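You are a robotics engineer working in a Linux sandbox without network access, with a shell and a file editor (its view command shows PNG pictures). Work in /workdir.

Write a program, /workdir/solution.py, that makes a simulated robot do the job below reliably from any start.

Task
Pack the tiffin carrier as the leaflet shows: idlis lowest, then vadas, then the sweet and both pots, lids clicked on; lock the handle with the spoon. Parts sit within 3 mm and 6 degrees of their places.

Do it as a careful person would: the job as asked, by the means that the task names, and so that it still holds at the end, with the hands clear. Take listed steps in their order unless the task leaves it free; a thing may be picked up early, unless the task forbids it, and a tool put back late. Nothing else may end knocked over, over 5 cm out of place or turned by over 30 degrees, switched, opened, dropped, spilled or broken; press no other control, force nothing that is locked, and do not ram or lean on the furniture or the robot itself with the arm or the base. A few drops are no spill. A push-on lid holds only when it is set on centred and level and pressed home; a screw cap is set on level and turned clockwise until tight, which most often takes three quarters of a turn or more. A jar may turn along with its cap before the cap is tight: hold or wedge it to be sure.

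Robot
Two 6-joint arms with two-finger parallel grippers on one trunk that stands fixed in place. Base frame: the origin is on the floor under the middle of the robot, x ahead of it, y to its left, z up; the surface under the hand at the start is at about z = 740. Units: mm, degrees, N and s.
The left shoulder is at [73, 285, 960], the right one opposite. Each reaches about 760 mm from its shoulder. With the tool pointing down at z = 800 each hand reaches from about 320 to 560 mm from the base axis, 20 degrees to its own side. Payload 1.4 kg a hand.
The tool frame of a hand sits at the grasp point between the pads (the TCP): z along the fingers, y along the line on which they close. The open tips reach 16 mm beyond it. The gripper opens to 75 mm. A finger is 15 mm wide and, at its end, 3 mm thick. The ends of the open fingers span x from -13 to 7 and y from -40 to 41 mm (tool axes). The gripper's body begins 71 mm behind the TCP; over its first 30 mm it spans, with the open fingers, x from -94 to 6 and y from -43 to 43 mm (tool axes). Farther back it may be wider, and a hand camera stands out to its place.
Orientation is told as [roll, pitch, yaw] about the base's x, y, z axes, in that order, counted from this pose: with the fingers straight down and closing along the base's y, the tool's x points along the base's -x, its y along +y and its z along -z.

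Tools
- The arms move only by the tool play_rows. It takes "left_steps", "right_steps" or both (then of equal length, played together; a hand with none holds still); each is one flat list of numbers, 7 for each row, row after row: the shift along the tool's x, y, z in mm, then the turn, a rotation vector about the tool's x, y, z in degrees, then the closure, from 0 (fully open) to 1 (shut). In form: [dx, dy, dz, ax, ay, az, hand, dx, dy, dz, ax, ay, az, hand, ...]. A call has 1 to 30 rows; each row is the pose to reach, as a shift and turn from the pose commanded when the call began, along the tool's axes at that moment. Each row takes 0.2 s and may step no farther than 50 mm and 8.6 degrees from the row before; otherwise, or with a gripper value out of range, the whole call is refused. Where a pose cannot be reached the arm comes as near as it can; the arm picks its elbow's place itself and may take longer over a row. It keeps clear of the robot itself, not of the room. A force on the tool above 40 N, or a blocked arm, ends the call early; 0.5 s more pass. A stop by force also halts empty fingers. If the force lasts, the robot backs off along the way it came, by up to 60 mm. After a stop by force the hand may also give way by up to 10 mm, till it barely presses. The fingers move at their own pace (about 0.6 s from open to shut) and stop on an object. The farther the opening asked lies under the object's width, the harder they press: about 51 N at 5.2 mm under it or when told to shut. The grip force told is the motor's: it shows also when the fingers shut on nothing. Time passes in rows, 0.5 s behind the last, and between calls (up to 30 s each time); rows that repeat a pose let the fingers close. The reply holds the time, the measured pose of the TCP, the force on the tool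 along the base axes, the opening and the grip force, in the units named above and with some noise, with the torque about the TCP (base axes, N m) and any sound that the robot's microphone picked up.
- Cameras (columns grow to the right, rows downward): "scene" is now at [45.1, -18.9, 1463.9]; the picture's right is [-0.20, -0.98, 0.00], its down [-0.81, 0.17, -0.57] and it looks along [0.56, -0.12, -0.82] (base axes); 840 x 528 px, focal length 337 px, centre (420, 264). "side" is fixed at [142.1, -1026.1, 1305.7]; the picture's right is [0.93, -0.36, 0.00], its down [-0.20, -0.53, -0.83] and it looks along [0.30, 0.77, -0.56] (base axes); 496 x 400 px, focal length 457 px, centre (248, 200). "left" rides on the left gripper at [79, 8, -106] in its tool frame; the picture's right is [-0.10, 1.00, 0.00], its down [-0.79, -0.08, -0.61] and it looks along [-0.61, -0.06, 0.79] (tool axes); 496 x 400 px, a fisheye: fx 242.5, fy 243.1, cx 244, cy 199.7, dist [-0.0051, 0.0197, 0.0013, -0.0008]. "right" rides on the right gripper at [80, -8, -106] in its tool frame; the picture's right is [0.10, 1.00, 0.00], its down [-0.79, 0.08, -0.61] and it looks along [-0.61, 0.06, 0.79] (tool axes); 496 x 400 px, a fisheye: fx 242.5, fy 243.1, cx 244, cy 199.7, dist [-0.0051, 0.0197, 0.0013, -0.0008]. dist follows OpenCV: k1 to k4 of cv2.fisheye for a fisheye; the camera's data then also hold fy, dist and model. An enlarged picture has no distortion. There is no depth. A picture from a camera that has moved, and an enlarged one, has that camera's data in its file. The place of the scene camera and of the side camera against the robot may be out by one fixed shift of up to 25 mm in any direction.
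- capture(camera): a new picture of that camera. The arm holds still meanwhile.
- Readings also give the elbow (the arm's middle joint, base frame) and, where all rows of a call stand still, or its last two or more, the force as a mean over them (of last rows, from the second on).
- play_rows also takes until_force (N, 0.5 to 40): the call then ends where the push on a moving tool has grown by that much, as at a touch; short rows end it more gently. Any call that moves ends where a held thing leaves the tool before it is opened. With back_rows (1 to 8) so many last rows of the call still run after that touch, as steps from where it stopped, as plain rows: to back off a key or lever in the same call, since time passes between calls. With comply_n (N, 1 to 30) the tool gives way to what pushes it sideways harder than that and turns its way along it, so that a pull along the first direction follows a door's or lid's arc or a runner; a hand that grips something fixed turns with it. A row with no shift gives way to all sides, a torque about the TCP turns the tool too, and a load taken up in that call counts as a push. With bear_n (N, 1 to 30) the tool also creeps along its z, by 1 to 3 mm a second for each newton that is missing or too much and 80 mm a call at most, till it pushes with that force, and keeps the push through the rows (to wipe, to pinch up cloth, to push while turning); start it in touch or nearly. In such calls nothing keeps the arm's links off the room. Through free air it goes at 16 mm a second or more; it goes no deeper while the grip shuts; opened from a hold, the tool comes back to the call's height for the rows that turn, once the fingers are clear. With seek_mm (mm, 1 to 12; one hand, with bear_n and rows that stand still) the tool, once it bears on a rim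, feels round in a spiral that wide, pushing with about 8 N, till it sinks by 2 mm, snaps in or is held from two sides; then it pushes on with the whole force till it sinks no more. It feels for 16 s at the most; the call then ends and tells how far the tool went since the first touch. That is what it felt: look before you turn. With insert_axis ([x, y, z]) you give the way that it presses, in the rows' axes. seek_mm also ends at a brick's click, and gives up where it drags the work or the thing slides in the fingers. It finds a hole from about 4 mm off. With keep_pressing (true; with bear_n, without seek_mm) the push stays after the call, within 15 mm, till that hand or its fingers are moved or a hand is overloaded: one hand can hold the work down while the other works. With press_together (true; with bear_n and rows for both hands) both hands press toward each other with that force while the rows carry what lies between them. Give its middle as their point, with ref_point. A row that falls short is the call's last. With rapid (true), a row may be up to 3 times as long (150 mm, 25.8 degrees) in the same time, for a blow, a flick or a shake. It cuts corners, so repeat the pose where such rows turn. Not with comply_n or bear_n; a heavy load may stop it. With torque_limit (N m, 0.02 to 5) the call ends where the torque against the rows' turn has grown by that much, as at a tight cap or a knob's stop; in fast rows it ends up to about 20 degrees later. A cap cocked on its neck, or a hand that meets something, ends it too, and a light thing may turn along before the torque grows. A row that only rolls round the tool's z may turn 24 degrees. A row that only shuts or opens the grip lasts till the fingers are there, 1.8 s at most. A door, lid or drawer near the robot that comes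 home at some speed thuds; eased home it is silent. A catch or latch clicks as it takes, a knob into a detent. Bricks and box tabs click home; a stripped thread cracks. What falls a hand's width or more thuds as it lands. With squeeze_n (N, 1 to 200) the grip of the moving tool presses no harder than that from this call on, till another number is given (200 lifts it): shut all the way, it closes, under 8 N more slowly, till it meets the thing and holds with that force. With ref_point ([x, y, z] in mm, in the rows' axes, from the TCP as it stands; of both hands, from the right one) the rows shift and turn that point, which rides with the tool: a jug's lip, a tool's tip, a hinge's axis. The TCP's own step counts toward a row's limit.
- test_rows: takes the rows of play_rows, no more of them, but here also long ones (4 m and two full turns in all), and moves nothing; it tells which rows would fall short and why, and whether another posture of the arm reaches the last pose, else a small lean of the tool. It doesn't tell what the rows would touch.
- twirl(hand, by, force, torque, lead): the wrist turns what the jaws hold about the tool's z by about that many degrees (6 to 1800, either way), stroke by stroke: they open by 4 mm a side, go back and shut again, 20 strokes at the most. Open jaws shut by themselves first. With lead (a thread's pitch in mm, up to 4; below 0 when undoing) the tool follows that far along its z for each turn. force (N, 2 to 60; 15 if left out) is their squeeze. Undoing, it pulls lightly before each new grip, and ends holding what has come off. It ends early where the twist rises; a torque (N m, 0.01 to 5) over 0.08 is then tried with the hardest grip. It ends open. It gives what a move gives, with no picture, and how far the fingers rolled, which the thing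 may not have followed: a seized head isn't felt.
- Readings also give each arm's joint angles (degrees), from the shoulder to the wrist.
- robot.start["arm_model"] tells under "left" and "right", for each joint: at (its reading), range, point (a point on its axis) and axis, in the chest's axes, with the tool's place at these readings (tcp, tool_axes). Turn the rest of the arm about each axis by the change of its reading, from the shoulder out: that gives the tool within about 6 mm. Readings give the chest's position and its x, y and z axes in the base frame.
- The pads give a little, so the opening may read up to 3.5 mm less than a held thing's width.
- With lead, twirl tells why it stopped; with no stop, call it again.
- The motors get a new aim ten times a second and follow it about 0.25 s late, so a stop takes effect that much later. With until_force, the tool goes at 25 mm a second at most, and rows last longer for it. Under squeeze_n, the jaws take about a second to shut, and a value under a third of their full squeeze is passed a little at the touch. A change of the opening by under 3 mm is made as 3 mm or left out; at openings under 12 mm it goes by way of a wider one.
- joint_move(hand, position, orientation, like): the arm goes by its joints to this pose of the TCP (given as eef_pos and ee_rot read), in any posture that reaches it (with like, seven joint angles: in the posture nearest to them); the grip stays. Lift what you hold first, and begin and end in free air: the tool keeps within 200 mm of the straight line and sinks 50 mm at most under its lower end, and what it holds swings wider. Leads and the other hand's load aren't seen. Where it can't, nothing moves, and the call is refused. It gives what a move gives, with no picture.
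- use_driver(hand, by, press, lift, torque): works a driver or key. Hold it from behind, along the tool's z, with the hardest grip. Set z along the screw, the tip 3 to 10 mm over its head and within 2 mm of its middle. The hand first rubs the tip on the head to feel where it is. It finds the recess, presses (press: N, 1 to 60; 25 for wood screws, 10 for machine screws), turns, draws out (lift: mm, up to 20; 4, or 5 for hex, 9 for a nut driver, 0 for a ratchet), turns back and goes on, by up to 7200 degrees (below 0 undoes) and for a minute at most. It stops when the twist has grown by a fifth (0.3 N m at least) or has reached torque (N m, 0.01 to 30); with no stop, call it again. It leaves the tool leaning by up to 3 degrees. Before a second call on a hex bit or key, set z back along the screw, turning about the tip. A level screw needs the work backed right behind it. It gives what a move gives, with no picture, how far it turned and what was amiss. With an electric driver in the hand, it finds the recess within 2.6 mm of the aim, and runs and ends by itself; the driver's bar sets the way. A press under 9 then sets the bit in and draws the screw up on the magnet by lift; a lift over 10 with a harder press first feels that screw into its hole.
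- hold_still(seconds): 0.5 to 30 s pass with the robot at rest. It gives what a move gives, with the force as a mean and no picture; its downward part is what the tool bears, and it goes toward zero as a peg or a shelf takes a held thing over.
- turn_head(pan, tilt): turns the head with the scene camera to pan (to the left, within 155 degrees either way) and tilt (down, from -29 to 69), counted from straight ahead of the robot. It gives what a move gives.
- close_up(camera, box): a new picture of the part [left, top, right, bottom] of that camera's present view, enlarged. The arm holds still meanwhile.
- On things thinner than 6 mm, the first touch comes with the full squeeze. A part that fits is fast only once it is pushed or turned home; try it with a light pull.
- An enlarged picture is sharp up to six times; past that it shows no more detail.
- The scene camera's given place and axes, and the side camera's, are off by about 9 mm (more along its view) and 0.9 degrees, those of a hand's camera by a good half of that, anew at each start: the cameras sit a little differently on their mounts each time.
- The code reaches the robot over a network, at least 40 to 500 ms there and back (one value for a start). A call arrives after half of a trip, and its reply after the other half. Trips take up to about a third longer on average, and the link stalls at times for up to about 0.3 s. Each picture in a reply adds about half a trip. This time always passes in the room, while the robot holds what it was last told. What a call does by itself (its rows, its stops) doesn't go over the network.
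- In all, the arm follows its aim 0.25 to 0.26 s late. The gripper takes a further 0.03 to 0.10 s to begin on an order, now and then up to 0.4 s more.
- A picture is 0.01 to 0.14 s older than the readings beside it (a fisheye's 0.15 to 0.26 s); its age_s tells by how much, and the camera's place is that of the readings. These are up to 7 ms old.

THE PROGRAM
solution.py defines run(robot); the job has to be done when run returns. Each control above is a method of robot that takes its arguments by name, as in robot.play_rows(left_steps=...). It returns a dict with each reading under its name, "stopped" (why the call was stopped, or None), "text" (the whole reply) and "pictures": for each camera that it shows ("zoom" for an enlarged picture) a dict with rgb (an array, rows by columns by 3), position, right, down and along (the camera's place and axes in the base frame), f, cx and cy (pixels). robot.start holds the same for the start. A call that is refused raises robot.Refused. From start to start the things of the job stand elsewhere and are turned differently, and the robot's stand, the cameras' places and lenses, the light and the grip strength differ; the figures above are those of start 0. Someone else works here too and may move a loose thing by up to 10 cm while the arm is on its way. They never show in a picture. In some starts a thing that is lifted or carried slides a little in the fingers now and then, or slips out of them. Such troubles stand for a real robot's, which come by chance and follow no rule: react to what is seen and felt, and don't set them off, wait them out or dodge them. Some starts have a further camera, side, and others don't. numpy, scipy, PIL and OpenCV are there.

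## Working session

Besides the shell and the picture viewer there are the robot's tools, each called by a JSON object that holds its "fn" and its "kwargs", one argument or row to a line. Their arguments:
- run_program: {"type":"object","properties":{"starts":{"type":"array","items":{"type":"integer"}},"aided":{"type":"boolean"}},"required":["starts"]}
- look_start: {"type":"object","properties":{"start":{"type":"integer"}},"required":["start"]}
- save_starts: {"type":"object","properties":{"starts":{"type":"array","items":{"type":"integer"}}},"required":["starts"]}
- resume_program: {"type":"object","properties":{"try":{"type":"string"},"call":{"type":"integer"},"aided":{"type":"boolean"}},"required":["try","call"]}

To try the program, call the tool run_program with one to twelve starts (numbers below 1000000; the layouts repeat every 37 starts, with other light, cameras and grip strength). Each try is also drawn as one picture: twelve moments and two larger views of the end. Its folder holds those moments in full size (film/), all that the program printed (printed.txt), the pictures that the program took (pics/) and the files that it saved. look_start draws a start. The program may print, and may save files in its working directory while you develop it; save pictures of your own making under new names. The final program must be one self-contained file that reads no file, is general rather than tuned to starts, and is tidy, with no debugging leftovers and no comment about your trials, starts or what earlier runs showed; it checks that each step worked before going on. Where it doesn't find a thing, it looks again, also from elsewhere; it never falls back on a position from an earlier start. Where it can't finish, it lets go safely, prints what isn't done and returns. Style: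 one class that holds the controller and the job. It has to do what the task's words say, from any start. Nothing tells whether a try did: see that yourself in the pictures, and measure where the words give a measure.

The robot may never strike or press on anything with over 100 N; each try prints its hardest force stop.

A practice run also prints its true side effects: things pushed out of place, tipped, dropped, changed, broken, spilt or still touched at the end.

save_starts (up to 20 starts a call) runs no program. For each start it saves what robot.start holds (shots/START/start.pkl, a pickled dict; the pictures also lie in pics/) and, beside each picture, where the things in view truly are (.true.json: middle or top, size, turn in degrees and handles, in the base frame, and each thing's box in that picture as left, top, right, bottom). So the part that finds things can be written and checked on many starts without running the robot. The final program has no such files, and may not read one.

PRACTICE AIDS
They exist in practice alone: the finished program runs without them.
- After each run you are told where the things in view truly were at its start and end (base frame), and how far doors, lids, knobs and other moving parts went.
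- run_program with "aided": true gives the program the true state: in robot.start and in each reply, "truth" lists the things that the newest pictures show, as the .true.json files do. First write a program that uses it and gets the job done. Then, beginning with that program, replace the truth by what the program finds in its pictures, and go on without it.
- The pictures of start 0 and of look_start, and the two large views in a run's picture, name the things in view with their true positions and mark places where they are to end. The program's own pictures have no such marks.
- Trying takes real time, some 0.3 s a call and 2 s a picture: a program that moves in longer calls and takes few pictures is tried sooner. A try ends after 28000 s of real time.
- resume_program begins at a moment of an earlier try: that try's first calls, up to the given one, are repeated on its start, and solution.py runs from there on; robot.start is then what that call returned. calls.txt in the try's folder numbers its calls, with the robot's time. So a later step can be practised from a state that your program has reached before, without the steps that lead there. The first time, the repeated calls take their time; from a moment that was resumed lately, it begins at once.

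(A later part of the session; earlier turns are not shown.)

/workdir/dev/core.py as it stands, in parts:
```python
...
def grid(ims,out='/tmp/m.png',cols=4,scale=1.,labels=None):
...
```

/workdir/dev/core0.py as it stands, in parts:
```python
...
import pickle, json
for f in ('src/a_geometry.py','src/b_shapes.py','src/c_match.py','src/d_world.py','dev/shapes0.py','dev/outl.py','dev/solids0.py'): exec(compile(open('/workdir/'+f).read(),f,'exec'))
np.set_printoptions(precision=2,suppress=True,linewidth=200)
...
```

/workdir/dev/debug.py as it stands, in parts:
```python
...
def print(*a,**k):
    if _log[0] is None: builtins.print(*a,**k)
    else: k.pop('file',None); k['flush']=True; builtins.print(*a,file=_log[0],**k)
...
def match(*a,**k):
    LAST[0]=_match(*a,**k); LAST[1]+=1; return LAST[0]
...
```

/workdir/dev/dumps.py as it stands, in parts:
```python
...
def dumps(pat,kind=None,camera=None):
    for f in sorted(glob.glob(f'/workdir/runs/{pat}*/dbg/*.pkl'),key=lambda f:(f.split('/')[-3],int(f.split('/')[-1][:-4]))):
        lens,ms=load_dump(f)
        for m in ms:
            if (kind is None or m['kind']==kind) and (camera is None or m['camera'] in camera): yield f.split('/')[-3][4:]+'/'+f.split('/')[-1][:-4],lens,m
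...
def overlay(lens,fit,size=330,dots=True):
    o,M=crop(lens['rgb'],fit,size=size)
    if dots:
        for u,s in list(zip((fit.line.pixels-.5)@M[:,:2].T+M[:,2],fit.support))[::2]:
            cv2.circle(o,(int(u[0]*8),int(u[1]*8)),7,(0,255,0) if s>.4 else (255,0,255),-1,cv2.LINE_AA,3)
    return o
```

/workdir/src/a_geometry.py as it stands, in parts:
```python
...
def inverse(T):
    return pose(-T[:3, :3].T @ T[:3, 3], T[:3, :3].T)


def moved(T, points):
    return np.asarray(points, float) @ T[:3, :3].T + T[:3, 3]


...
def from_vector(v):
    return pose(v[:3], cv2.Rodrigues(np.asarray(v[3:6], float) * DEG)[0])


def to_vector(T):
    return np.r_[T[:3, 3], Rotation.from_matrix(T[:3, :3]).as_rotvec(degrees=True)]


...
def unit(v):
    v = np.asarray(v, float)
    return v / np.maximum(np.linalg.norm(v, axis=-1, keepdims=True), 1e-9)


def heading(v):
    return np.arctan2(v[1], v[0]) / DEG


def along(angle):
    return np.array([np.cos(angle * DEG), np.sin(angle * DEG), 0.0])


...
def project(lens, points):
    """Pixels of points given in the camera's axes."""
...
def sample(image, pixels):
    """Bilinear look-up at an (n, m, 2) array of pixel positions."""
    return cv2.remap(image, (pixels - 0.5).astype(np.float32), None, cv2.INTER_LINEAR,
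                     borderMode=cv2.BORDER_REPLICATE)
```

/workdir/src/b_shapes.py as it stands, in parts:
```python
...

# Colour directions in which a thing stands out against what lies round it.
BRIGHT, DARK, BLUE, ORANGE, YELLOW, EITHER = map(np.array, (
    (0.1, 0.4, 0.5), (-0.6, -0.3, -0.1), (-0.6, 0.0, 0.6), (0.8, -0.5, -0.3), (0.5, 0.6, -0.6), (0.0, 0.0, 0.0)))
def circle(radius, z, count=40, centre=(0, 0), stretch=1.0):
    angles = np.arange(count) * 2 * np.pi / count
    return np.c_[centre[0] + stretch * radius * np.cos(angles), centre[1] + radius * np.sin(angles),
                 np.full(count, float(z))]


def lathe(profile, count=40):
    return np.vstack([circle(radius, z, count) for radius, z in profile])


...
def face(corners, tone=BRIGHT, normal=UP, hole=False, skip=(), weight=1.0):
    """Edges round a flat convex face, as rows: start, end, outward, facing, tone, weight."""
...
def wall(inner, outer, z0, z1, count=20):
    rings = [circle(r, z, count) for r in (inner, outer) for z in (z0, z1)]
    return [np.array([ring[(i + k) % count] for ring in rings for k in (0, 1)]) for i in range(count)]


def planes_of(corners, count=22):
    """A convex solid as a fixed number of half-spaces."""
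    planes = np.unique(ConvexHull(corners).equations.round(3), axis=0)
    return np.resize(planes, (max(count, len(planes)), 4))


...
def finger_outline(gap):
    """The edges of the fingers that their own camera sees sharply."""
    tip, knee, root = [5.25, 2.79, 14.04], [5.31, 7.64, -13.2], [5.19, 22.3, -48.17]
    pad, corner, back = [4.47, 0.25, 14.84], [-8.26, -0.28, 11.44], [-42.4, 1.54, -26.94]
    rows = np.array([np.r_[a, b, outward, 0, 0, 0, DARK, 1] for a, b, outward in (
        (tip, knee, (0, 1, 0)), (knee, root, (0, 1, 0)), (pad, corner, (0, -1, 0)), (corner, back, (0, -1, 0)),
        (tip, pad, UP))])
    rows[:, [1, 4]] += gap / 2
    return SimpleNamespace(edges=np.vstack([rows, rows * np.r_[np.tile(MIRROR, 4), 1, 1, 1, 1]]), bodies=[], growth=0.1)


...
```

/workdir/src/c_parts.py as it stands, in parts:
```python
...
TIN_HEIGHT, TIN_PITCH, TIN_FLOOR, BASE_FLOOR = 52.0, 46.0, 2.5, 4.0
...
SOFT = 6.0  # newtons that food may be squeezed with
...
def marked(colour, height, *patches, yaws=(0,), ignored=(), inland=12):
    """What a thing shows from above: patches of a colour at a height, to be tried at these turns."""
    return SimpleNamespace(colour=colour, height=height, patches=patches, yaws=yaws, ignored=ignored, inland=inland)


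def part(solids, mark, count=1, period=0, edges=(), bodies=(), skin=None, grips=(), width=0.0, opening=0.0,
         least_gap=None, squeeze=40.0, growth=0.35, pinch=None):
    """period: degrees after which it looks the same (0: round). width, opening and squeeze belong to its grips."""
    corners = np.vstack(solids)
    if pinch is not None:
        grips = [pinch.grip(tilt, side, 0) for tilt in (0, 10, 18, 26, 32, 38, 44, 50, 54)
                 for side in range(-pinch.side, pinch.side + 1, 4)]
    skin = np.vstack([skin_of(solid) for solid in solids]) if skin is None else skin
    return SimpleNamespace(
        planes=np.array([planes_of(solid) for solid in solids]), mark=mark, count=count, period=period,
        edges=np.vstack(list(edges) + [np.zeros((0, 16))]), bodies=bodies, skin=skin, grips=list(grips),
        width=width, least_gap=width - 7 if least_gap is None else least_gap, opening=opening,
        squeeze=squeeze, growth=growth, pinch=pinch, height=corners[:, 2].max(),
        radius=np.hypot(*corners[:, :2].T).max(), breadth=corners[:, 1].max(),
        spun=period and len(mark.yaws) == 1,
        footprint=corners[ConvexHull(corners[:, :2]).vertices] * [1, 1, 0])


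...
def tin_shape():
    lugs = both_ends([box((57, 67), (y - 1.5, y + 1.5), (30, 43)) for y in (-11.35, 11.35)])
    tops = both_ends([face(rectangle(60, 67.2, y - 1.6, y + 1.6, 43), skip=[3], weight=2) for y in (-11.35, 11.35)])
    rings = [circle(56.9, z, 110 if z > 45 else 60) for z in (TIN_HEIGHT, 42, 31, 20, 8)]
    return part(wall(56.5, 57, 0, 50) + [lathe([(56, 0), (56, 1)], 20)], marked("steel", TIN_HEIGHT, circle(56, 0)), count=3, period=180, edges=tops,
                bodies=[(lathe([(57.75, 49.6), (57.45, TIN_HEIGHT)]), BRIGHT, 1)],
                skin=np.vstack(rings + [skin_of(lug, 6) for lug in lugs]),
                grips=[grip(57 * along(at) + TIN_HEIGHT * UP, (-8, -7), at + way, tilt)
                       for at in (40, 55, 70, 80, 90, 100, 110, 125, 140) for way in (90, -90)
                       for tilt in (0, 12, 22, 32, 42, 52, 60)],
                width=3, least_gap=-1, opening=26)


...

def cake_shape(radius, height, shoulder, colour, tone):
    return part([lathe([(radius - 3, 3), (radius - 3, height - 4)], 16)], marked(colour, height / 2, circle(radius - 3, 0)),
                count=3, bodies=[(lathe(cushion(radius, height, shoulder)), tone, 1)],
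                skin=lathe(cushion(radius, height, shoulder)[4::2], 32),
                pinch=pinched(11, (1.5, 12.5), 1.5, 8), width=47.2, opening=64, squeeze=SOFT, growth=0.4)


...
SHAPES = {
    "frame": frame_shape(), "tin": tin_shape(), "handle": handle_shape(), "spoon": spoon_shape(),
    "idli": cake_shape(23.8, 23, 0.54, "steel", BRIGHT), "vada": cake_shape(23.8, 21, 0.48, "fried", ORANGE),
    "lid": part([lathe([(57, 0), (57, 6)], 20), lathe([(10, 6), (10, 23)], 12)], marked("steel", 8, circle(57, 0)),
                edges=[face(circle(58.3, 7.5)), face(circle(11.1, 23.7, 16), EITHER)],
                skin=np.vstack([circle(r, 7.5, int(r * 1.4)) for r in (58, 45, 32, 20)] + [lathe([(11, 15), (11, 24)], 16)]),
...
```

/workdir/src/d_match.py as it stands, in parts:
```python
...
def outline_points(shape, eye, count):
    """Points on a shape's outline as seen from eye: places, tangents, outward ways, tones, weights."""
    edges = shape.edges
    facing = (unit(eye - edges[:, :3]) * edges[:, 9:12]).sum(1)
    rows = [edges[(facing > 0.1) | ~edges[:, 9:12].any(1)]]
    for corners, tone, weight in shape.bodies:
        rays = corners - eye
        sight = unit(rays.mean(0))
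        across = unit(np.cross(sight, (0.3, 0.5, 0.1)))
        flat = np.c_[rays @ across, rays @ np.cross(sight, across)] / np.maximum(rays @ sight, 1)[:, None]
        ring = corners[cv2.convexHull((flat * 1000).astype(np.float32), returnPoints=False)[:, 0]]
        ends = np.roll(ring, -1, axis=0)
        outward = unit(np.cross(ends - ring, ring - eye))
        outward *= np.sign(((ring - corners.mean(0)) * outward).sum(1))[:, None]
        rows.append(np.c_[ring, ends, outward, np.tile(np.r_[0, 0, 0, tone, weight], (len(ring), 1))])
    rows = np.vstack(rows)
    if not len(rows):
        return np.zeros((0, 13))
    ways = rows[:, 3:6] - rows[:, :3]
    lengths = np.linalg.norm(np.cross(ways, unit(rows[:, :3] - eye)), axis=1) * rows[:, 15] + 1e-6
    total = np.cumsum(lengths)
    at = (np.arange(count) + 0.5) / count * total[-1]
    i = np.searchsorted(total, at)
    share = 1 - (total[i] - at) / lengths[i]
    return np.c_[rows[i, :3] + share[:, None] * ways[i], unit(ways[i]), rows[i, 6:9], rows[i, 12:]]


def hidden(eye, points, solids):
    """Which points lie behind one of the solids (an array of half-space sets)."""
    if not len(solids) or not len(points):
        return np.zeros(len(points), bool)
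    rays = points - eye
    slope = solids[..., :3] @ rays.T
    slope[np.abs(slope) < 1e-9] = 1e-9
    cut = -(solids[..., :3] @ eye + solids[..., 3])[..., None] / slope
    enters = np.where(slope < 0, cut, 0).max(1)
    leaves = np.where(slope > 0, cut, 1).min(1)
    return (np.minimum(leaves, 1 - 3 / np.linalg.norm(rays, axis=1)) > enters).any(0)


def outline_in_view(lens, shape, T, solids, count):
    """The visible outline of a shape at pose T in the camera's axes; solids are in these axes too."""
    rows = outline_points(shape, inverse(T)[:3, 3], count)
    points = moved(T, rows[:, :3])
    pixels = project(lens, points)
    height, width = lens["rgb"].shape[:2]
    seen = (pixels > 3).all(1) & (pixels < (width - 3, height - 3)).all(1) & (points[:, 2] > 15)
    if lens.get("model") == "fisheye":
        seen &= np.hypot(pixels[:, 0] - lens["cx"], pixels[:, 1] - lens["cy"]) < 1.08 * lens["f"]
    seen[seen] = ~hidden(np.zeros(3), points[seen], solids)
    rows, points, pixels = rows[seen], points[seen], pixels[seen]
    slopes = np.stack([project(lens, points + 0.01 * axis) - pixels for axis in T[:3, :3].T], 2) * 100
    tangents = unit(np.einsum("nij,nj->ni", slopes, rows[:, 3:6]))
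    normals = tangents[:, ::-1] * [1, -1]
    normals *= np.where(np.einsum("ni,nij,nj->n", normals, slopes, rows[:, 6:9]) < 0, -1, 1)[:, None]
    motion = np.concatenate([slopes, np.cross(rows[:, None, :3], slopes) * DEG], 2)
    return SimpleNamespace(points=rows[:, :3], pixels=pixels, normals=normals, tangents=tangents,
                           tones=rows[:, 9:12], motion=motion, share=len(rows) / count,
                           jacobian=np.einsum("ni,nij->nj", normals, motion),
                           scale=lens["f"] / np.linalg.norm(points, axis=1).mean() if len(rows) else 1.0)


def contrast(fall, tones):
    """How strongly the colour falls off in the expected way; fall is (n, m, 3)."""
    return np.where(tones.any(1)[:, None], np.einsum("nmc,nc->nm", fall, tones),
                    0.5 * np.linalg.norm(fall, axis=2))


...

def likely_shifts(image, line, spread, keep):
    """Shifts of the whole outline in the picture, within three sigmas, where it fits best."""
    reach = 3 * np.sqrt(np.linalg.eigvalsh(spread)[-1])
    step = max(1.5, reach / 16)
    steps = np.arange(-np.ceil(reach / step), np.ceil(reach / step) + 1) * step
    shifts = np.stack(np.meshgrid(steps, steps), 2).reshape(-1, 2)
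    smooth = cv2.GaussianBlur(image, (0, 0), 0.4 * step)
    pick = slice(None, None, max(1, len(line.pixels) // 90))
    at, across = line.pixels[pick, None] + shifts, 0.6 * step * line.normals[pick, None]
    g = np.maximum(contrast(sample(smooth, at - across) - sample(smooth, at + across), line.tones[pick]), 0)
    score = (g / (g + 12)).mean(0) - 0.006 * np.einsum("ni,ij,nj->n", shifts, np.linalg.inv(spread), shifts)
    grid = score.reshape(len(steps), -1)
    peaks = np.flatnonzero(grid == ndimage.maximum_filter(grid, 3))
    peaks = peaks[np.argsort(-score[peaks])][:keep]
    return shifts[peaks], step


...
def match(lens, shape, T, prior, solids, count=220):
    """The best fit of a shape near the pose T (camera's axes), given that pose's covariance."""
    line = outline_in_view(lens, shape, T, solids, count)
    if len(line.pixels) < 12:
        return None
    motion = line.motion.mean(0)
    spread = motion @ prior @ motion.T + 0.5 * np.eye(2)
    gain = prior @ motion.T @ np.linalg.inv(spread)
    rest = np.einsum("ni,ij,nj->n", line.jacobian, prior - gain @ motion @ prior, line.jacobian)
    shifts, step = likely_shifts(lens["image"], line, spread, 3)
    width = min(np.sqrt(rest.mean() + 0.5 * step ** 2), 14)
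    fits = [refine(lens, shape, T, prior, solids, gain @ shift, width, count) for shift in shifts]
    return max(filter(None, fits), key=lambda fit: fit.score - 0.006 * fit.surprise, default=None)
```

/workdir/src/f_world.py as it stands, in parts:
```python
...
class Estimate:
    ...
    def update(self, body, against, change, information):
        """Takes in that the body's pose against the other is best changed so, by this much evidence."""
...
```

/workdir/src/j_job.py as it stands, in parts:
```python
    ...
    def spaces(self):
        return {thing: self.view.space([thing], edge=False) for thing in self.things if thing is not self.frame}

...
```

View /tmp/m.png

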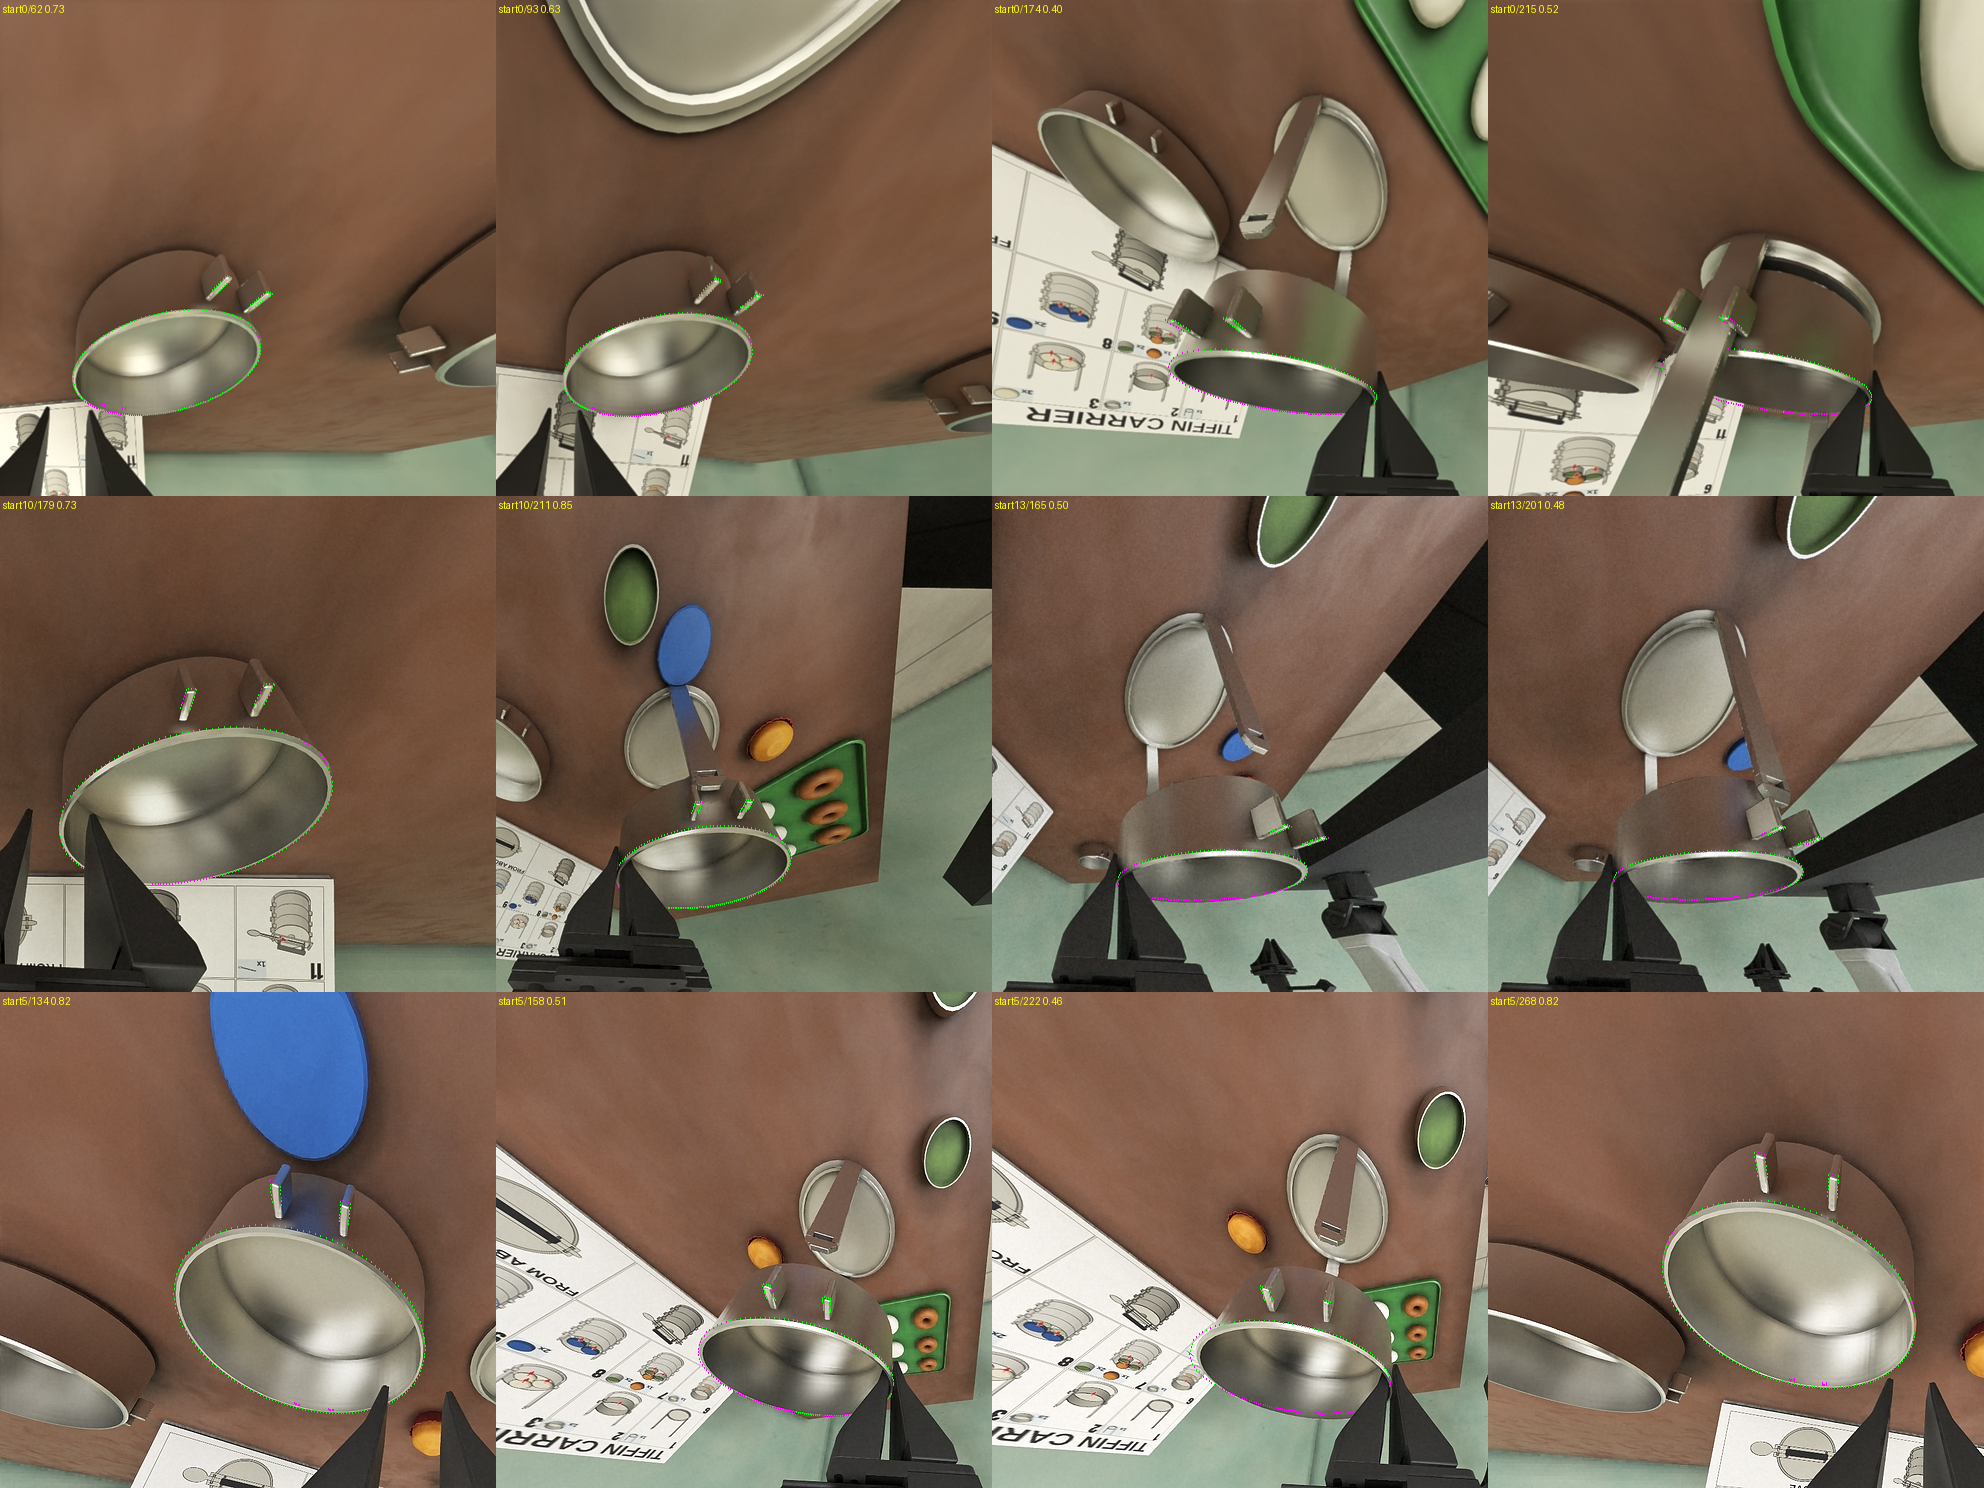

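```bash
cd /workdir; cat > /tmp/a.py <<'EOF'
exec(open('/workdir/dev/dumps.py').read())
import copy
S=SHAPES['tin']; D=[]
for name,lens,m in dumps('017','tin'):
    if np.linalg.norm(m['T'][:3,3])>(330 if m['camera']!='scene' else 2000) or lens.get('model')=='fisheye': continue
    f=match(lens,S,m['T'],m['prior']+np.diag([1,1,1,1,1,1.]),m['screens'])
    if f is None or f.line.share<.5 or f.score<.72: continue
    D.append((name,lens,m['T']@from_vector(f.change),m['screens'],m['camera']))
print(len(D))
# mean profile across the nominal inner edge, in mm of radius at z=52, near and far halves
rs=np.arange(52,60.1,.25); P={}
for name,lens,T,sc,cam in D:
    eye=inverse(T)[:3,3]; az=heading(eye); el=np.arcsin(unit(eye-[0,0,52])[2])/DEG
    for part_,angs in (('near',np.arange(-40,41,2)),('side',np.r_[75:105:2,-105:-75:2]),('far',np.arange(140,221,2))):
        pts=np.array([[r*along(az+a)+52*UP for r in rs] for a in angs]); ok=~hidden(np.zeros(3),moved(T,pts[:,16]),sc)
        if ok.sum()<8: continue
        px=project(lens,moved(T,pts[ok].reshape(-1,3))).reshape(ok.sum(),-1,2)
        P.setdefault((part_,int(el//25)*25),[]).append(sample(lens['image'],px).mean(2).mean(0))
print(rs[::2])
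for k in sorted(P): print(k,len(P[k]),np.mean(P[k],0)[::2].round().astype(int))
EOF
python /tmp/a.py
```

```text
107
[52.  52.5 53.  53.5 54.  54.5 55.  55.5 56.  56.5 57.  57.5 58.  58.5 59.  59.5 60. ]
('far', 0) 10 [103 104 106 107 108 109 109 109 108 107 105 103 101 100  99  98  97]
('far', 25) 68 [141 142 142 144 145 146 146 144 138 128 117 105  96  90  87  86  86]
('far', 50) 23 [167 167 167 167 168 168 169 172 173 163 135 104  88  82  81  82  82]
('far', 75) 1 [182 182 182 182 182 183 182 171 145 123  93  63  54  55  56  57  58]
('near', 0) 10 [100 100 100 101 101 101 101 103 110 122 131 141 151 155 156 149 131]
('near', 25) 73 [143 142 141 139 138 137 136 139 144 148 147 144 143 137 120  98  81]
('near', 50) 23 [139 138 137 136 135 134 134 136 140 144 145 139 123 111 102  89  80]
('near', 75) 1 [ 70  69  69  69  69  69  69  70 119 137 126  82  77  77  78  79  81]
('side', 0) 10 [ 66  65  64  64  65  69  79  98 119 123 109  93  87  85  85  85  85]
('side', 25) 73 [ 96  96  95  94  94  95 103 121 139 138 119  98  84  78  75  74  75]
('side', 50) 23 [127 126 126 126 126 126 129 137 151 154 135  99  80  72  70  71  72]
('side', 75) 1 [ 70  70  70  71  71  70  70  79 117 133 111  77  71  71  72  72  73]
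```

```bash
cd /workdir; cp -r src /tmp/src_c5; python - <<'EOF'
import re
p='src/d_match.py'; s=open(p).read()
old=s[s.index('def contrast(fall'):s.index('def likely_shifts')]
new='''def contrasts(fall, line, pick=slice(None)):
    """How much the colour falls off (fall is (n, m, 3)) as expected and in any way, each with its worth."""
    tones = line.tones[pick]
    return ((np.einsum("nmc,nc->nm", fall, tones), 1.0),
            (0.5 * np.linalg.norm(fall, axis=2), np.where(tones.any(1), line.off_tone, 1.0)[:, None]))


def edge_candidates(image, line, reach, keep=4):
    """For each outline point the best edges along its normal: their offsets and strengths."""
    offsets = np.arange(-reach - 2, reach + 3.0)
    rays = line.pixels[:, None] + offsets[None, :, None] * line.normals[:, None]
    profile = sum(sample(image, rays + k * line.tangents[:, None]) for k in (-1.5, 0, 1.5)) / 3
    strength, fine = 0, 0
    for g, worth in contrasts(-np.gradient(profile, axis=1), line):
        before, here, after = g[:, 1:-3], g[:, 2:-2], g[:, 3:-1]
        peak = worth * ((here >= before) & (here > after) & (here > 0.8)) * here ** 2 / (here ** 2 + 12.0)
        shift = 0.5 * (after - before) / np.maximum(2 * here - before - after, 1e-6)
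        strength, fine = np.maximum(peak, strength), np.where(peak > strength, offsets[2:-2] + shift, fine)
    best = np.argsort(-strength * (1.5 - np.abs(fine) / (reach + 1)), axis=1)[:, :keep]
    return np.take_along_axis(fine, best, 1), np.take_along_axis(strength, best, 1)


'''
s=s.replace(old,new)
s=s.replace('''    g = np.maximum(contrast(sample(smooth, at - across) - sample(smooth, at + across), line.tones[pick]), 0)
    score = (g / (g + 12)).mean(0) - 0.006''','''    fall = sample(smooth, at - across) - sample(smooth, at + across)
    score = np.max([worth * g / (np.abs(g) + 12) for g, worth in contrasts(fall, line, pick)], axis=0).mean(0)
    score -= 0.006''')
s=s.replace("tones=rows[:, 9:12], motion","tones=rows[:, 9:12], off_tone=shape.off_tone, motion")
open(p,'w').write(s)
p='src/c_parts.py'; s=open(p).read()
s=s.replace("growth=0.35, pinch=None):","growth=0.35, off_tone=0.0, pinch=None):").replace("growth=growth, pinch","growth=growth, off_tone=off_tone, pinch")
open(p,'w').write(s)
p='src/b_shapes.py'; s=open(p).read()
s=s.replace("bodies=[], growth=0.1)","bodies=[],\n                           growth=0.1, off_tone=0.0)")
open(p,'w').write(s)
EOF
cat > dev/t_match.py <<'EOF'
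exec(open('/workdir/dev/dumps.py').read())
import copy
def variant(kind,**k):
    s=copy.copy(SHAPES[kind]); s.__dict__.update(k); return s
def evaluate(D,shape,sig,n=4):
    rng=np.random.default_rng(0); out=[]
    for name,lens,m in D:
        r=[];sc=[]
        for i in range(n):
            T=m['after']@from_vector(rng.normal(size=6)*sig); f=match(lens,shape,T,np.diag(np.square(sig))*1.5,m['screens'])
            if f is None: continue
            P=T@from_vector(f.change); r.append(np.r_[project(lens,moved(P,[0,0,shape.height*.7]))[0]/f.line.scale,np.linalg.norm(P[:3,3]),to_vector(inverse(m['after'])@P)[5]]); sc.append(f.score)
        if len(r)>2: out.append(np.r_[np.mean(sc),np.linalg.norm(np.std(r,0)[:2]),np.std(r,0)[2:]])
    o=np.array(out); return 'n %d score %s lateral %s depth %s yaw %s'%(len(o),*[np.percentile(o[:,i],p) for i,p in enumerate(((10,50),(50,90),(50,90),(50,90)))])
EOF
cat > /tmp/a.py <<'EOF'
exec(open('/workdir/dev/t_match.py').read())
S=SHAPES['tin']
D=[d for d in dumps('017','tin') if d[1].get('model')!='fisheye' and d[2]['camera']!='scene' and np.linalg.norm(d[2]['T'][:3,3])<330]
held=[d for d in D if (f:=match(d[1],S,d[2]['T'],d[2]['prior'],d[2]['screens'])) and f.score<.6 and f.line.share>.3][::2]; rest=D[::6]
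inner=face(circle(55.6,51.7,60),hole=True,weight=.6)
wall_=(lathe([(54,0),(56.7,4),(56.9,49)]),EITHER,.3)
V={'old':S,'off.6':variant('tin',off_tone=.6),'inner':variant('tin',edges=np.vstack([S.edges,inner])),'inner+off':variant('tin',edges=np.vstack([S.edges,inner]),off_tone=.6),
 'inner+off+wall':variant('tin',edges=np.vstack([S.edges,inner]),off_tone=.6,bodies=S.bodies+[wall_])}
for k,v in V.items():
    print(k); print('  held',evaluate(held,v,np.array([2,2,1.5,1.5,1.5,2]))); print('  rest',evaluate(rest,v,np.array([2,2,1.5,1.5,1.5,2])))
D=[d for d in dumps('017','idli') if d[1].get('model')!='fisheye' and d[2]['camera']!='scene' and np.linalg.norm(d[2]['T'][:3,3])<330][::2]
for o in (0,.6,.85,1): print('idli',o,evaluate(D,variant('idli',off_tone=o),np.array([2,2,1.5,1.5,1.5,2])))
EOF
time python /tmp/a.py
```

```text
old
  held n 22 score [0.41 0.5 ] lateral [2.69 7.58] depth [0.65 1.37] yaw [0.48 0.91]
  rest n 23 score [0.5  0.76] lateral [0.39 6.31] depth [0.31 0.86] yaw [0.09 0.75]
off.6
  held n 22 score [0.56 0.67] lateral [3.01 8.03] depth [0.7  1.58] yaw [0.43 1.4 ]
  rest n 23 score [0.62 0.77] lateral [0.63 5.08] depth [0.32 0.97] yaw [0.12 1.17]
inner
  held n 22 score [0.48 0.56] lateral [1.7  3.81] depth [0.49 0.99] yaw [0.28 0.92]
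  rest n 23 score [0.53 0.73] lateral [0.35 1.49] depth [0.22 0.73] yaw [0.09 0.41]
inner+off
  held n 22 score [0.59 0.69] lateral [1.38 6.23] depth [0.61 1.45] yaw [0.15 1.17]
  rest n 23 score [0.67 0.76] lateral [0.63 3.16] depth [0.26 0.62] yaw [0.11 0.57]
inner+off+wall
  held n 22 score [0.54 0.62] lateral [2.25 4.2 ] depth [0.61 1.27] yaw [0.36 1.46]
  rest n 23 score [0.58 0.68] lateral [0.78 2.56] depth [0.32 0.81] yaw [0.24 1.08]
idli 0 n 39 score [0.31 0.6 ] lateral [1.08 4.6 ] depth [1.07 1.95] yaw [1.35 2.32]
idli 0.6 n 39 score [0.46 0.64] lateral [1.06 3.92] depth [1.1 1.5] yaw [1.39 2.31]
idli 0.85 n 39 score [0.51 0.67] lateral [1.15 3.39] depth [0.96 1.66] yaw [1.3  2.33]
idli 1 n 39 score [0.55 0.7 ] lateral [1.08 3.41] depth [1.11 1.6 ] yaw [1.35 2.29]
real	6m3.332s
user	4m24.383s
sys	1m35.896s
```

```bash
cd /workdir; python - <<'EOF'
p='dev/t_match.py'; s=open(p).read()
s=s.replace("r.append(np.r_[project(lens,moved(P,[0,0,shape.height*.7]))[0]/f.line.scale,np.linalg.norm(P[:3,3]),","c=moved(P,[0,0,shape.height*.7]); u=unit(m['after'][:3,3]); a=unit(np.cross(u,[0,1,0])); r.append(np.r_[np.array([c@a,c@np.cross(u,a)])*np.linalg.norm(m['after'][:3,3])/np.linalg.norm(c),c@u,")
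open(p,'w').write(s)
EOF
cat > /tmp/p.py <<'EOF'
exec(open('/workdir/dev/t_match.py').read())
import cProfile,pstats
D=[d for d in dumps('017_start5','tin') if d[1].get('model')!='fisheye' and d[2]['camera']!='scene'][:10]
pr=cProfile.Profile(); pr.enable(); print(evaluate(D,SHAPES['tin'],np.array([2,2,1.5,1.5,1.5,2]))); pr.disable(); pstats.Stats(pr).sort_stats('tottime').print_stats(8)
print(D[0][2]['screens'].shape)
EOF
python /tmp/p.py | cut -c1-150
```

```text
n 10 score [0.5  0.74] lateral [0.1  0.93] depth [0.3  1.15] yaw [0.05 0.61]
         534411 function calls (534401 primitive calls) in 10.051 seconds

   Ordered by: internal time
   List reduced from 293 to 8 due to restriction <8>

   ncalls  tottime  percall  cumtime  percall filename:lineno(function)
      400    5.414    0.014    5.892    0.015 /tmp/all_0.py:498(hidden)
    18194    0.824    0.000    0.824    0.000 {method 'reduce' of 'numpy.ufunc' objects}
      400    0.569    0.001    7.489    0.019 /tmp/all_0.py:511(outline_in_view)
       40    0.359    0.009    1.038    0.026 /tmp/all_0.py:555(likely_shifts)
      120    0.308    0.003    8.145    0.068 /tmp/all_0.py:573(refine)
     1160    0.263    0.000    0.263    0.000 {remap}
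      360    0.204    0.001    0.691    0.002 /tmp/all_0.py:540(edge_candidates)
     1680    0.146    0.000    0.146    0.000 {built-in method numpy._core._multiarray_umath.c_einsum}


(110, 22, 4)
```

```bash
cd /workdir; python - <<'EOF'
p='src/d_match.py'; s=open(p).read()
old=s[s.index('def hidden(eye'):s.index('def outline_in_view')]
new='''def hides(solids, points):
    """Which of the solids (an array of half-space sets) stands before which point, all in a camera's axes."""
    solids = np.reshape(solids, (-1, PLANES, 4)).astype(np.float32)
    slope = (solids[..., :3].reshape(-1, 3) @ points.T.astype(np.float32)).reshape(-1, PLANES, len(points)) + 1e-6
    cut = -solids[..., 3:] / slope
    enters, leaves = np.where(slope < 0, cut, 0).max(1), np.where(slope > 0, cut, 1).min(1)
    return np.minimum(leaves, 1 - 3 / np.linalg.norm(points, axis=1)) > enters


'''
s=s.replace(old,new)
s=s.replace("    seen[seen] = ~hidden(np.zeros(3), points[seen], solids)\n","    seen &= ~hides(solids, points).any(0)\n")
s=s.replace('''    line = outline_in_view(lens, shape, T, solids, count)
    if len(line.pixels) < 12:
        return None
    motion =''','''    if len(solids):
        outline = moved(T, outline_points(shape, inverse(T)[:3, 3], 60)[:, :3])
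        solids = solids[hides(solids - [0, 0, 0, 6], outline).any(1)]
    line = outline_in_view(lens, shape, T, solids, count)
    if len(line.pixels) < 12:
        return None
    motion =''')
s=s.replace('''    if not len(rows):
        return np.zeros((0, 13))
''','''    if not len(rows):
        rows = edges
''')
open(p,'w').write(s)
p='src/b_shapes.py'; s=open(p).read()
s=s.replace('''def planes_of(corners, count=22):
    """A convex solid as a fixed number of half-spaces."""
    planes = np.unique(ConvexHull(corners).equations.round(3), axis=0)
    return np.resize(planes, (max(count, len(planes)), 4))''','''def planes_of(corners):
    """A convex solid as a fixed number of half-spaces."""
    return np.resize(np.unique(ConvexHull(corners).equations.round(3), axis=0), (PLANES, 4))''')
s=s.replace("# Colour directions in which","PLANES = 22\n# Colour directions in which")
open(p,'w').write(s)
EOF
python /tmp/p.py | cut -c1-150 | head -12
cat > /tmp/a.py <<'EOF'
exec(open('/workdir/dev/t_match.py').read())
S=SHAPES['tin']
D=[d for d in dumps('017','tin') if d[1].get('model')!='fisheye' and d[2]['camera']!='scene' and np.linalg.norm(d[2]['T'][:3,3])<330]
held=[d for d in D if (f:=match(d[1],S,d[2]['T'],d[2]['prior'],d[2]['screens'])) and f.score<.6 and f.line.share>.3][::2]; rest=D[::6]
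inner=face(circle(55.6,51.7,60),hole=True,weight=.6)
wall_=(lathe([(54,0),(56.7,4),(56.9,49)]),EITHER,.3)
V={'old':S,'inner':variant('tin',edges=np.vstack([S.edges,inner])),'inner+off':variant('tin',edges=np.vstack([S.edges,inner]),off_tone=.5),
 'inner+off+wall':variant('tin',edges=np.vstack([S.edges,inner]),off_tone=.5,bodies=S.bodies+[wall_])}
for k,v in V.items():
    print(k); print('  held',evaluate(held,v,np.array([2,2,1.5,1.5,1.5,2]))); print('  rest',evaluate(rest,v,np.array([2,2,1.5,1.5,1.5,2])))
D=[d for d in dumps('017','idli') if d[1].get('model')!='fisheye' and d[2]['camera']!='scene' and np.linalg.norm(d[2]['T'][:3,3])<330][::2]
for o in (0,.6,1): print('idli',o,evaluate(D,variant('idli',off_tone=o),np.array([2,2,1.5,1.5,1.5,2])))
EOF
time python /tmp/a.py
```

```text
n 10 score [0.5  0.74] lateral [0.1  0.93] depth [0.3  1.15] yaw [0.05 0.61]
         563171 function calls (563161 primitive calls) in 4.944 seconds

   Ordered by: internal time
   List reduced from 295 to 8 due to restriction <8>

   ncalls  tottime  percall  cumtime  percall filename:lineno(function)
    18834    0.546    0.000    0.546    0.000 {method 'reduce' of 'numpy.ufunc' objects}
      440    0.463    0.001    0.590    0.001 /tmp/all_0.py:498(hides)
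       40    0.374    0.009    1.134    0.028 /tmp/all_0.py:551(likely_shifts)
      120    0.365    0.003    3.346    0.028 /tmp/all_0.py:569(refine)
     1160    0.339    0.000    0.339    0.000 {remap}
old
  held n 22 score [0.41 0.5 ] lateral [1.04 1.59] depth [0.69 1.38] yaw [0.48 0.91]
  rest n 23 score [0.5  0.76] lateral [0.05 0.75] depth [0.25 1.03] yaw [0.09 0.75]
inner
  held n 22 score [0.48 0.56] lateral [0.27 1.59] depth [0.48 1.17] yaw [0.28 0.92]
  rest n 23 score [0.53 0.73] lateral [0.07 0.64] depth [0.18 0.64] yaw [0.09 0.41]
inner+off
  held n 22 score [0.57 0.67] lateral [0.31 2.31] depth [0.5  1.81] yaw [0.16 1.07]
  rest n 23 score [0.62 0.75] lateral [0.07 1.22] depth [0.26 0.99] yaw [0.08 0.48]
inner+off+wall
  held n 22 score [0.52 0.59] lateral [0.61 2.34] depth [0.61 1.85] yaw [0.38 2.03]
  rest n 23 score [0.55 0.69] lateral [0.05 1.64] depth [0.26 1.2 ] yaw [0.12 1.14]
idli 0 n 39 score [0.31 0.6 ] lateral [0.26 1.11] depth [0.96 1.99] yaw [1.35 2.32]
idli 0.6 n 39 score [0.46 0.64] lateral [0.29 0.85] depth [1.16 1.53] yaw [1.39 2.31]
idli 1 n 39 score [0.55 0.7 ] lateral [0.32 0.7 ] depth [1.03 1.65] yaw [1.35 2.29]
real	1m56.623s
user	1m54.136s
sys	0m2.412s
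```

```bash
cd /workdir; python - <<'EOF'
p='src/c_parts.py'; s=open(p).read()
old=s[s.index("    return part(wall(56.5"):s.index("                skin=np.vstack(rings")]
new='''    return part(wall(56.5, 57, 0, 50) + [lathe([(56, 0), (56, 1)], 20)], marked("steel", TIN_HEIGHT, circle(56, 0)),
                count=3, period=180, edges=tops + [face(circle(55.6, 51.7, 60), hole=True, weight=0.6)],
                bodies=[(lathe([(57.75, 49.6), (57.45, TIN_HEIGHT)]), BRIGHT, 1)], off_tone=0.35,
'''
s=s.replace(old,new)
s=s.replace("def cake_shape(radius, height, shoulder, colour, tone):","def cake_shape(radius, height, shoulder, colour, tone, off_tone):")
s=s.replace("squeeze=SOFT, growth=0.4)","squeeze=SOFT, growth=0.4, off_tone=off_tone)")
s=s.replace('"steel", BRIGHT), "vada": cake_shape(23.8, 21, 0.48, "fried", ORANGE)','"steel", BRIGHT, 0.85), "vada": cake_shape(23.8, 21, 0.48, "fried", ORANGE, 0.0)')
open(p,'w').write(s)
EOF
cat > /tmp/a.py <<'EOF'
exec(open('/workdir/dev/dumps.py').read())
ims=[];lab=[]
for name,lens,m in dumps('017','idli'):
    if name not in 'start0/247 start0/275 start0/290 start0/338 start0/460 start0/488 start13/264 start13/284 start13/342 start13/363 start13/389 start13/466 start13/467 start13/465 start13/446 start13/313'.split(): continue
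    f=match(lens,SHAPES['idli'],m['T'],m['prior'],m['screens'])
    if f is None: continue
    ims.append(overlay(lens,f,270)); lab.append(f'{name} {f.score:.2f} {f.line.share:.2f}')
for name,lens,m in dumps('017_start5','tin'):
    if name not in 'start5/158 start5/185 start5/203 start5/222 start5/338 start5/376'.split() or np.linalg.norm(m['T'][:3,3])>200: continue
    f=match(lens,SHAPES['tin'],m['T'],m['prior']+np.eye(6)*4,m['screens'])
    ims.append(overlay(lens,f,270)); lab.append(f'{name} {f.score:.2f} {f.line.share:.2f}')
grid(ims,cols=7,labels=lab)
EOF
python /tmp/a.py; sed -n '398,404p' runs/017_start13/log.txt | cut -c1-150
```

```text
      #465 travel left to [-50 499 -80 -77 -16 27] miss 3.2
      ~466 l tin0 ok1 sc 0.80 sh 0.89 su 4 ch [-2.9 -0.2 -1.2 -0.2 0.2 1.0] pr [2.4 2.0 1.8]
      ~466 l idli1 REJ2 sc 0.34 sh 0.53 su 0 ch [-1.4 0.5 -0.1 0.0 0.0 -0.4] pr [2.5 2.1 0.7]
      ~466 l idli0 ok1 sc 0.63 sh 0.55 su 12 ch [-3.2 1.8 0.3 0.0 0.0 0.6] pr [1.1 1.1 0.7]
   TROUBLE the idli does not lie in the tin as it should @ <module>/run/debug_run/attempt/put_piece/check_tin
the second idli: the idli does not lie in the tin as it should
  #466 RECOVER 1
```

View /tmp/m.png

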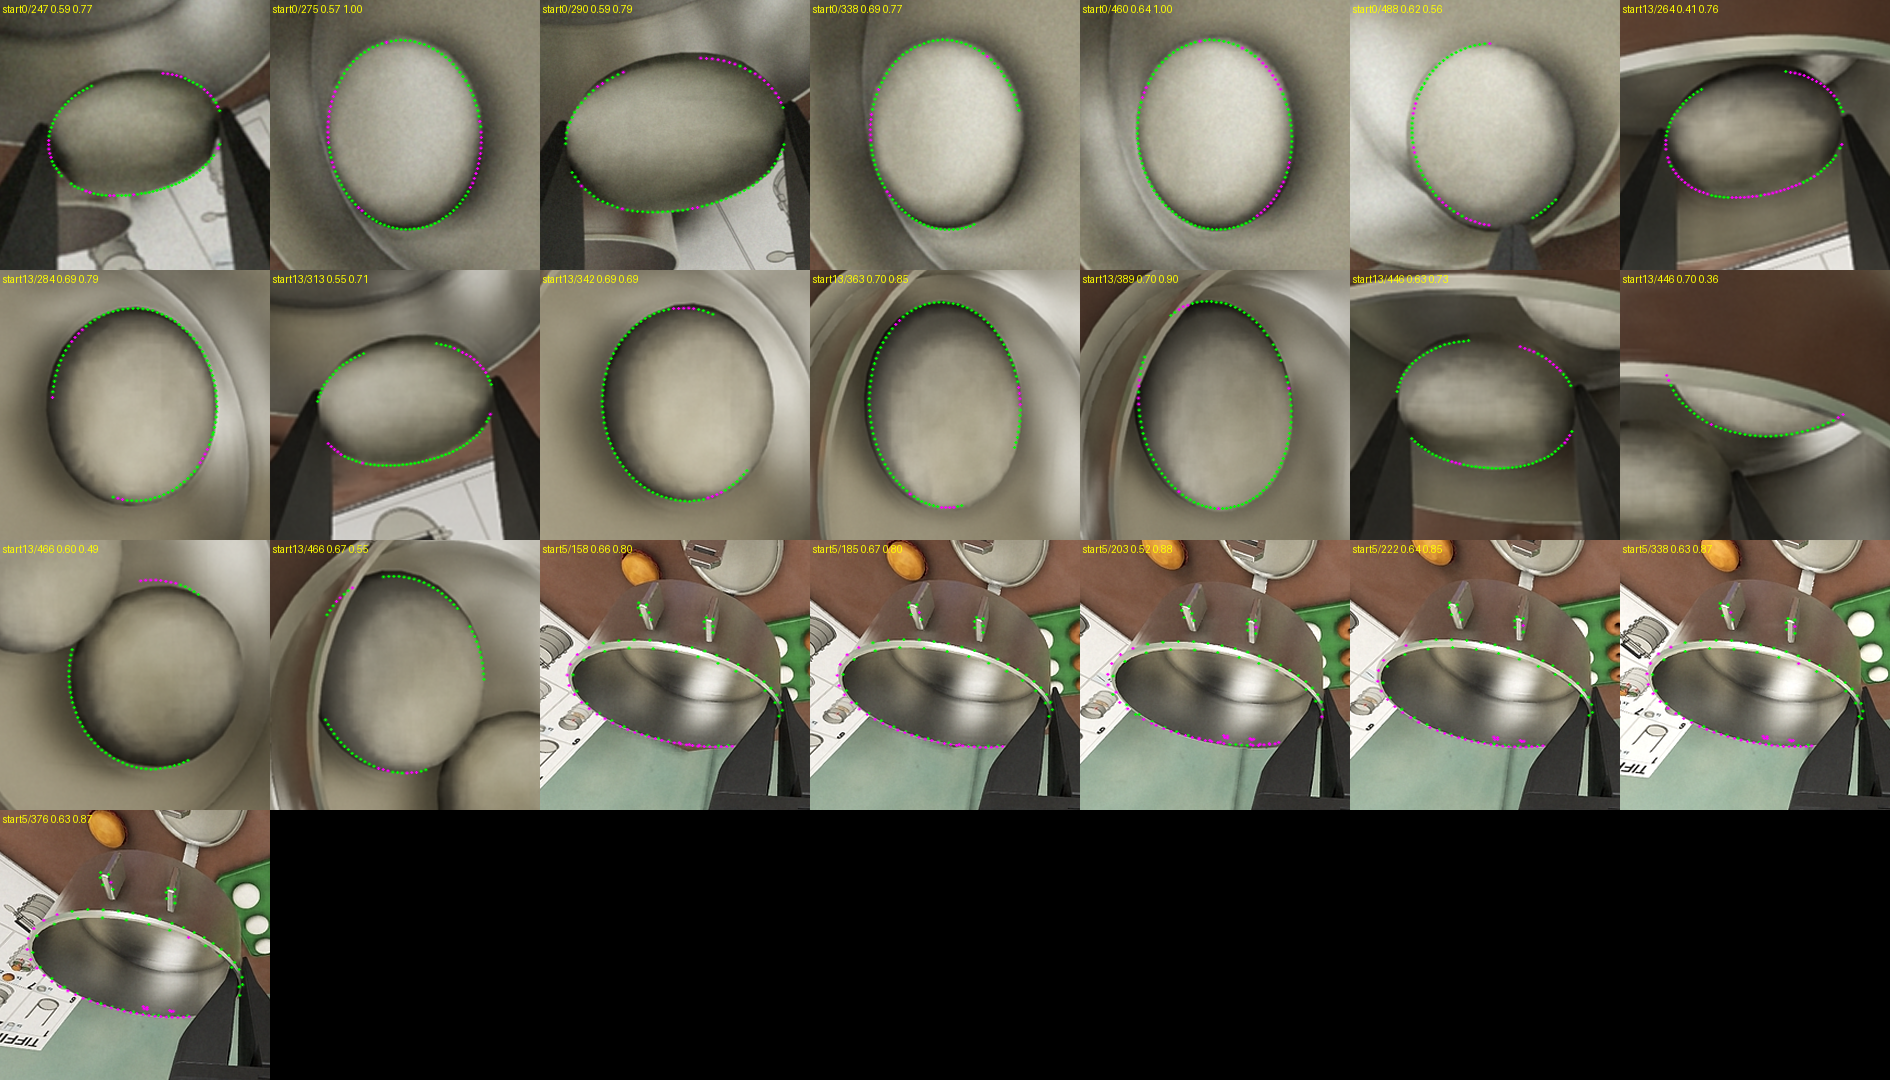

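```bash
cd /workdir; grep -n -v -E '^      (~)|^      [a-z]+[0-9]? |^  File|^    [a-z ~]' runs/017_start10/log.txt | cut -c1-170 | awk 'NR>20' | grep -v 'settle' | tail -52
```

```text
276:STEP 4 the first idli call 227 t 372 real 541 cpu 74
277:  #227 TAKE idli0 left tilt 20 side -7 room 16/2 at [361 37 744]
284:   #238 STOPPED play_rows: stopped in row 2 (left hand): the held thing left the tool; the commanded pose is now the measured one
285:   #238 TEXT stopped in row 2 (left hand): the held thing left the tool; the commanded pose is now the measured one
288:  #240 taken True in hand off [0.9 0.2 0.3 0.4 0.1 -0.1]
308:   #292 NOTE seat [0.67 0.16 1.61]
310:   TROUBLE no clear way for the left arm @ attempt/put_piece/check_tin/inspect/travel/travel
311:the first idli: no clear way for the left arm
312:  #294 RECOVER 2
313:   TRUE in frame: frame[0.0 -0.0 93.0]y0t0 tin[-0.6 0.8 30.0]y1t0 idli[-15.6 20.8 21.0]y63t0
317:   TROUBLE lost the carrier @ run/debug_run/attempt/recover/recover/find_stack
318:the first idli: lost the carrier
319:Traceback (most recent call last):
321:RuntimeError: gave up at the first idli
322:
```

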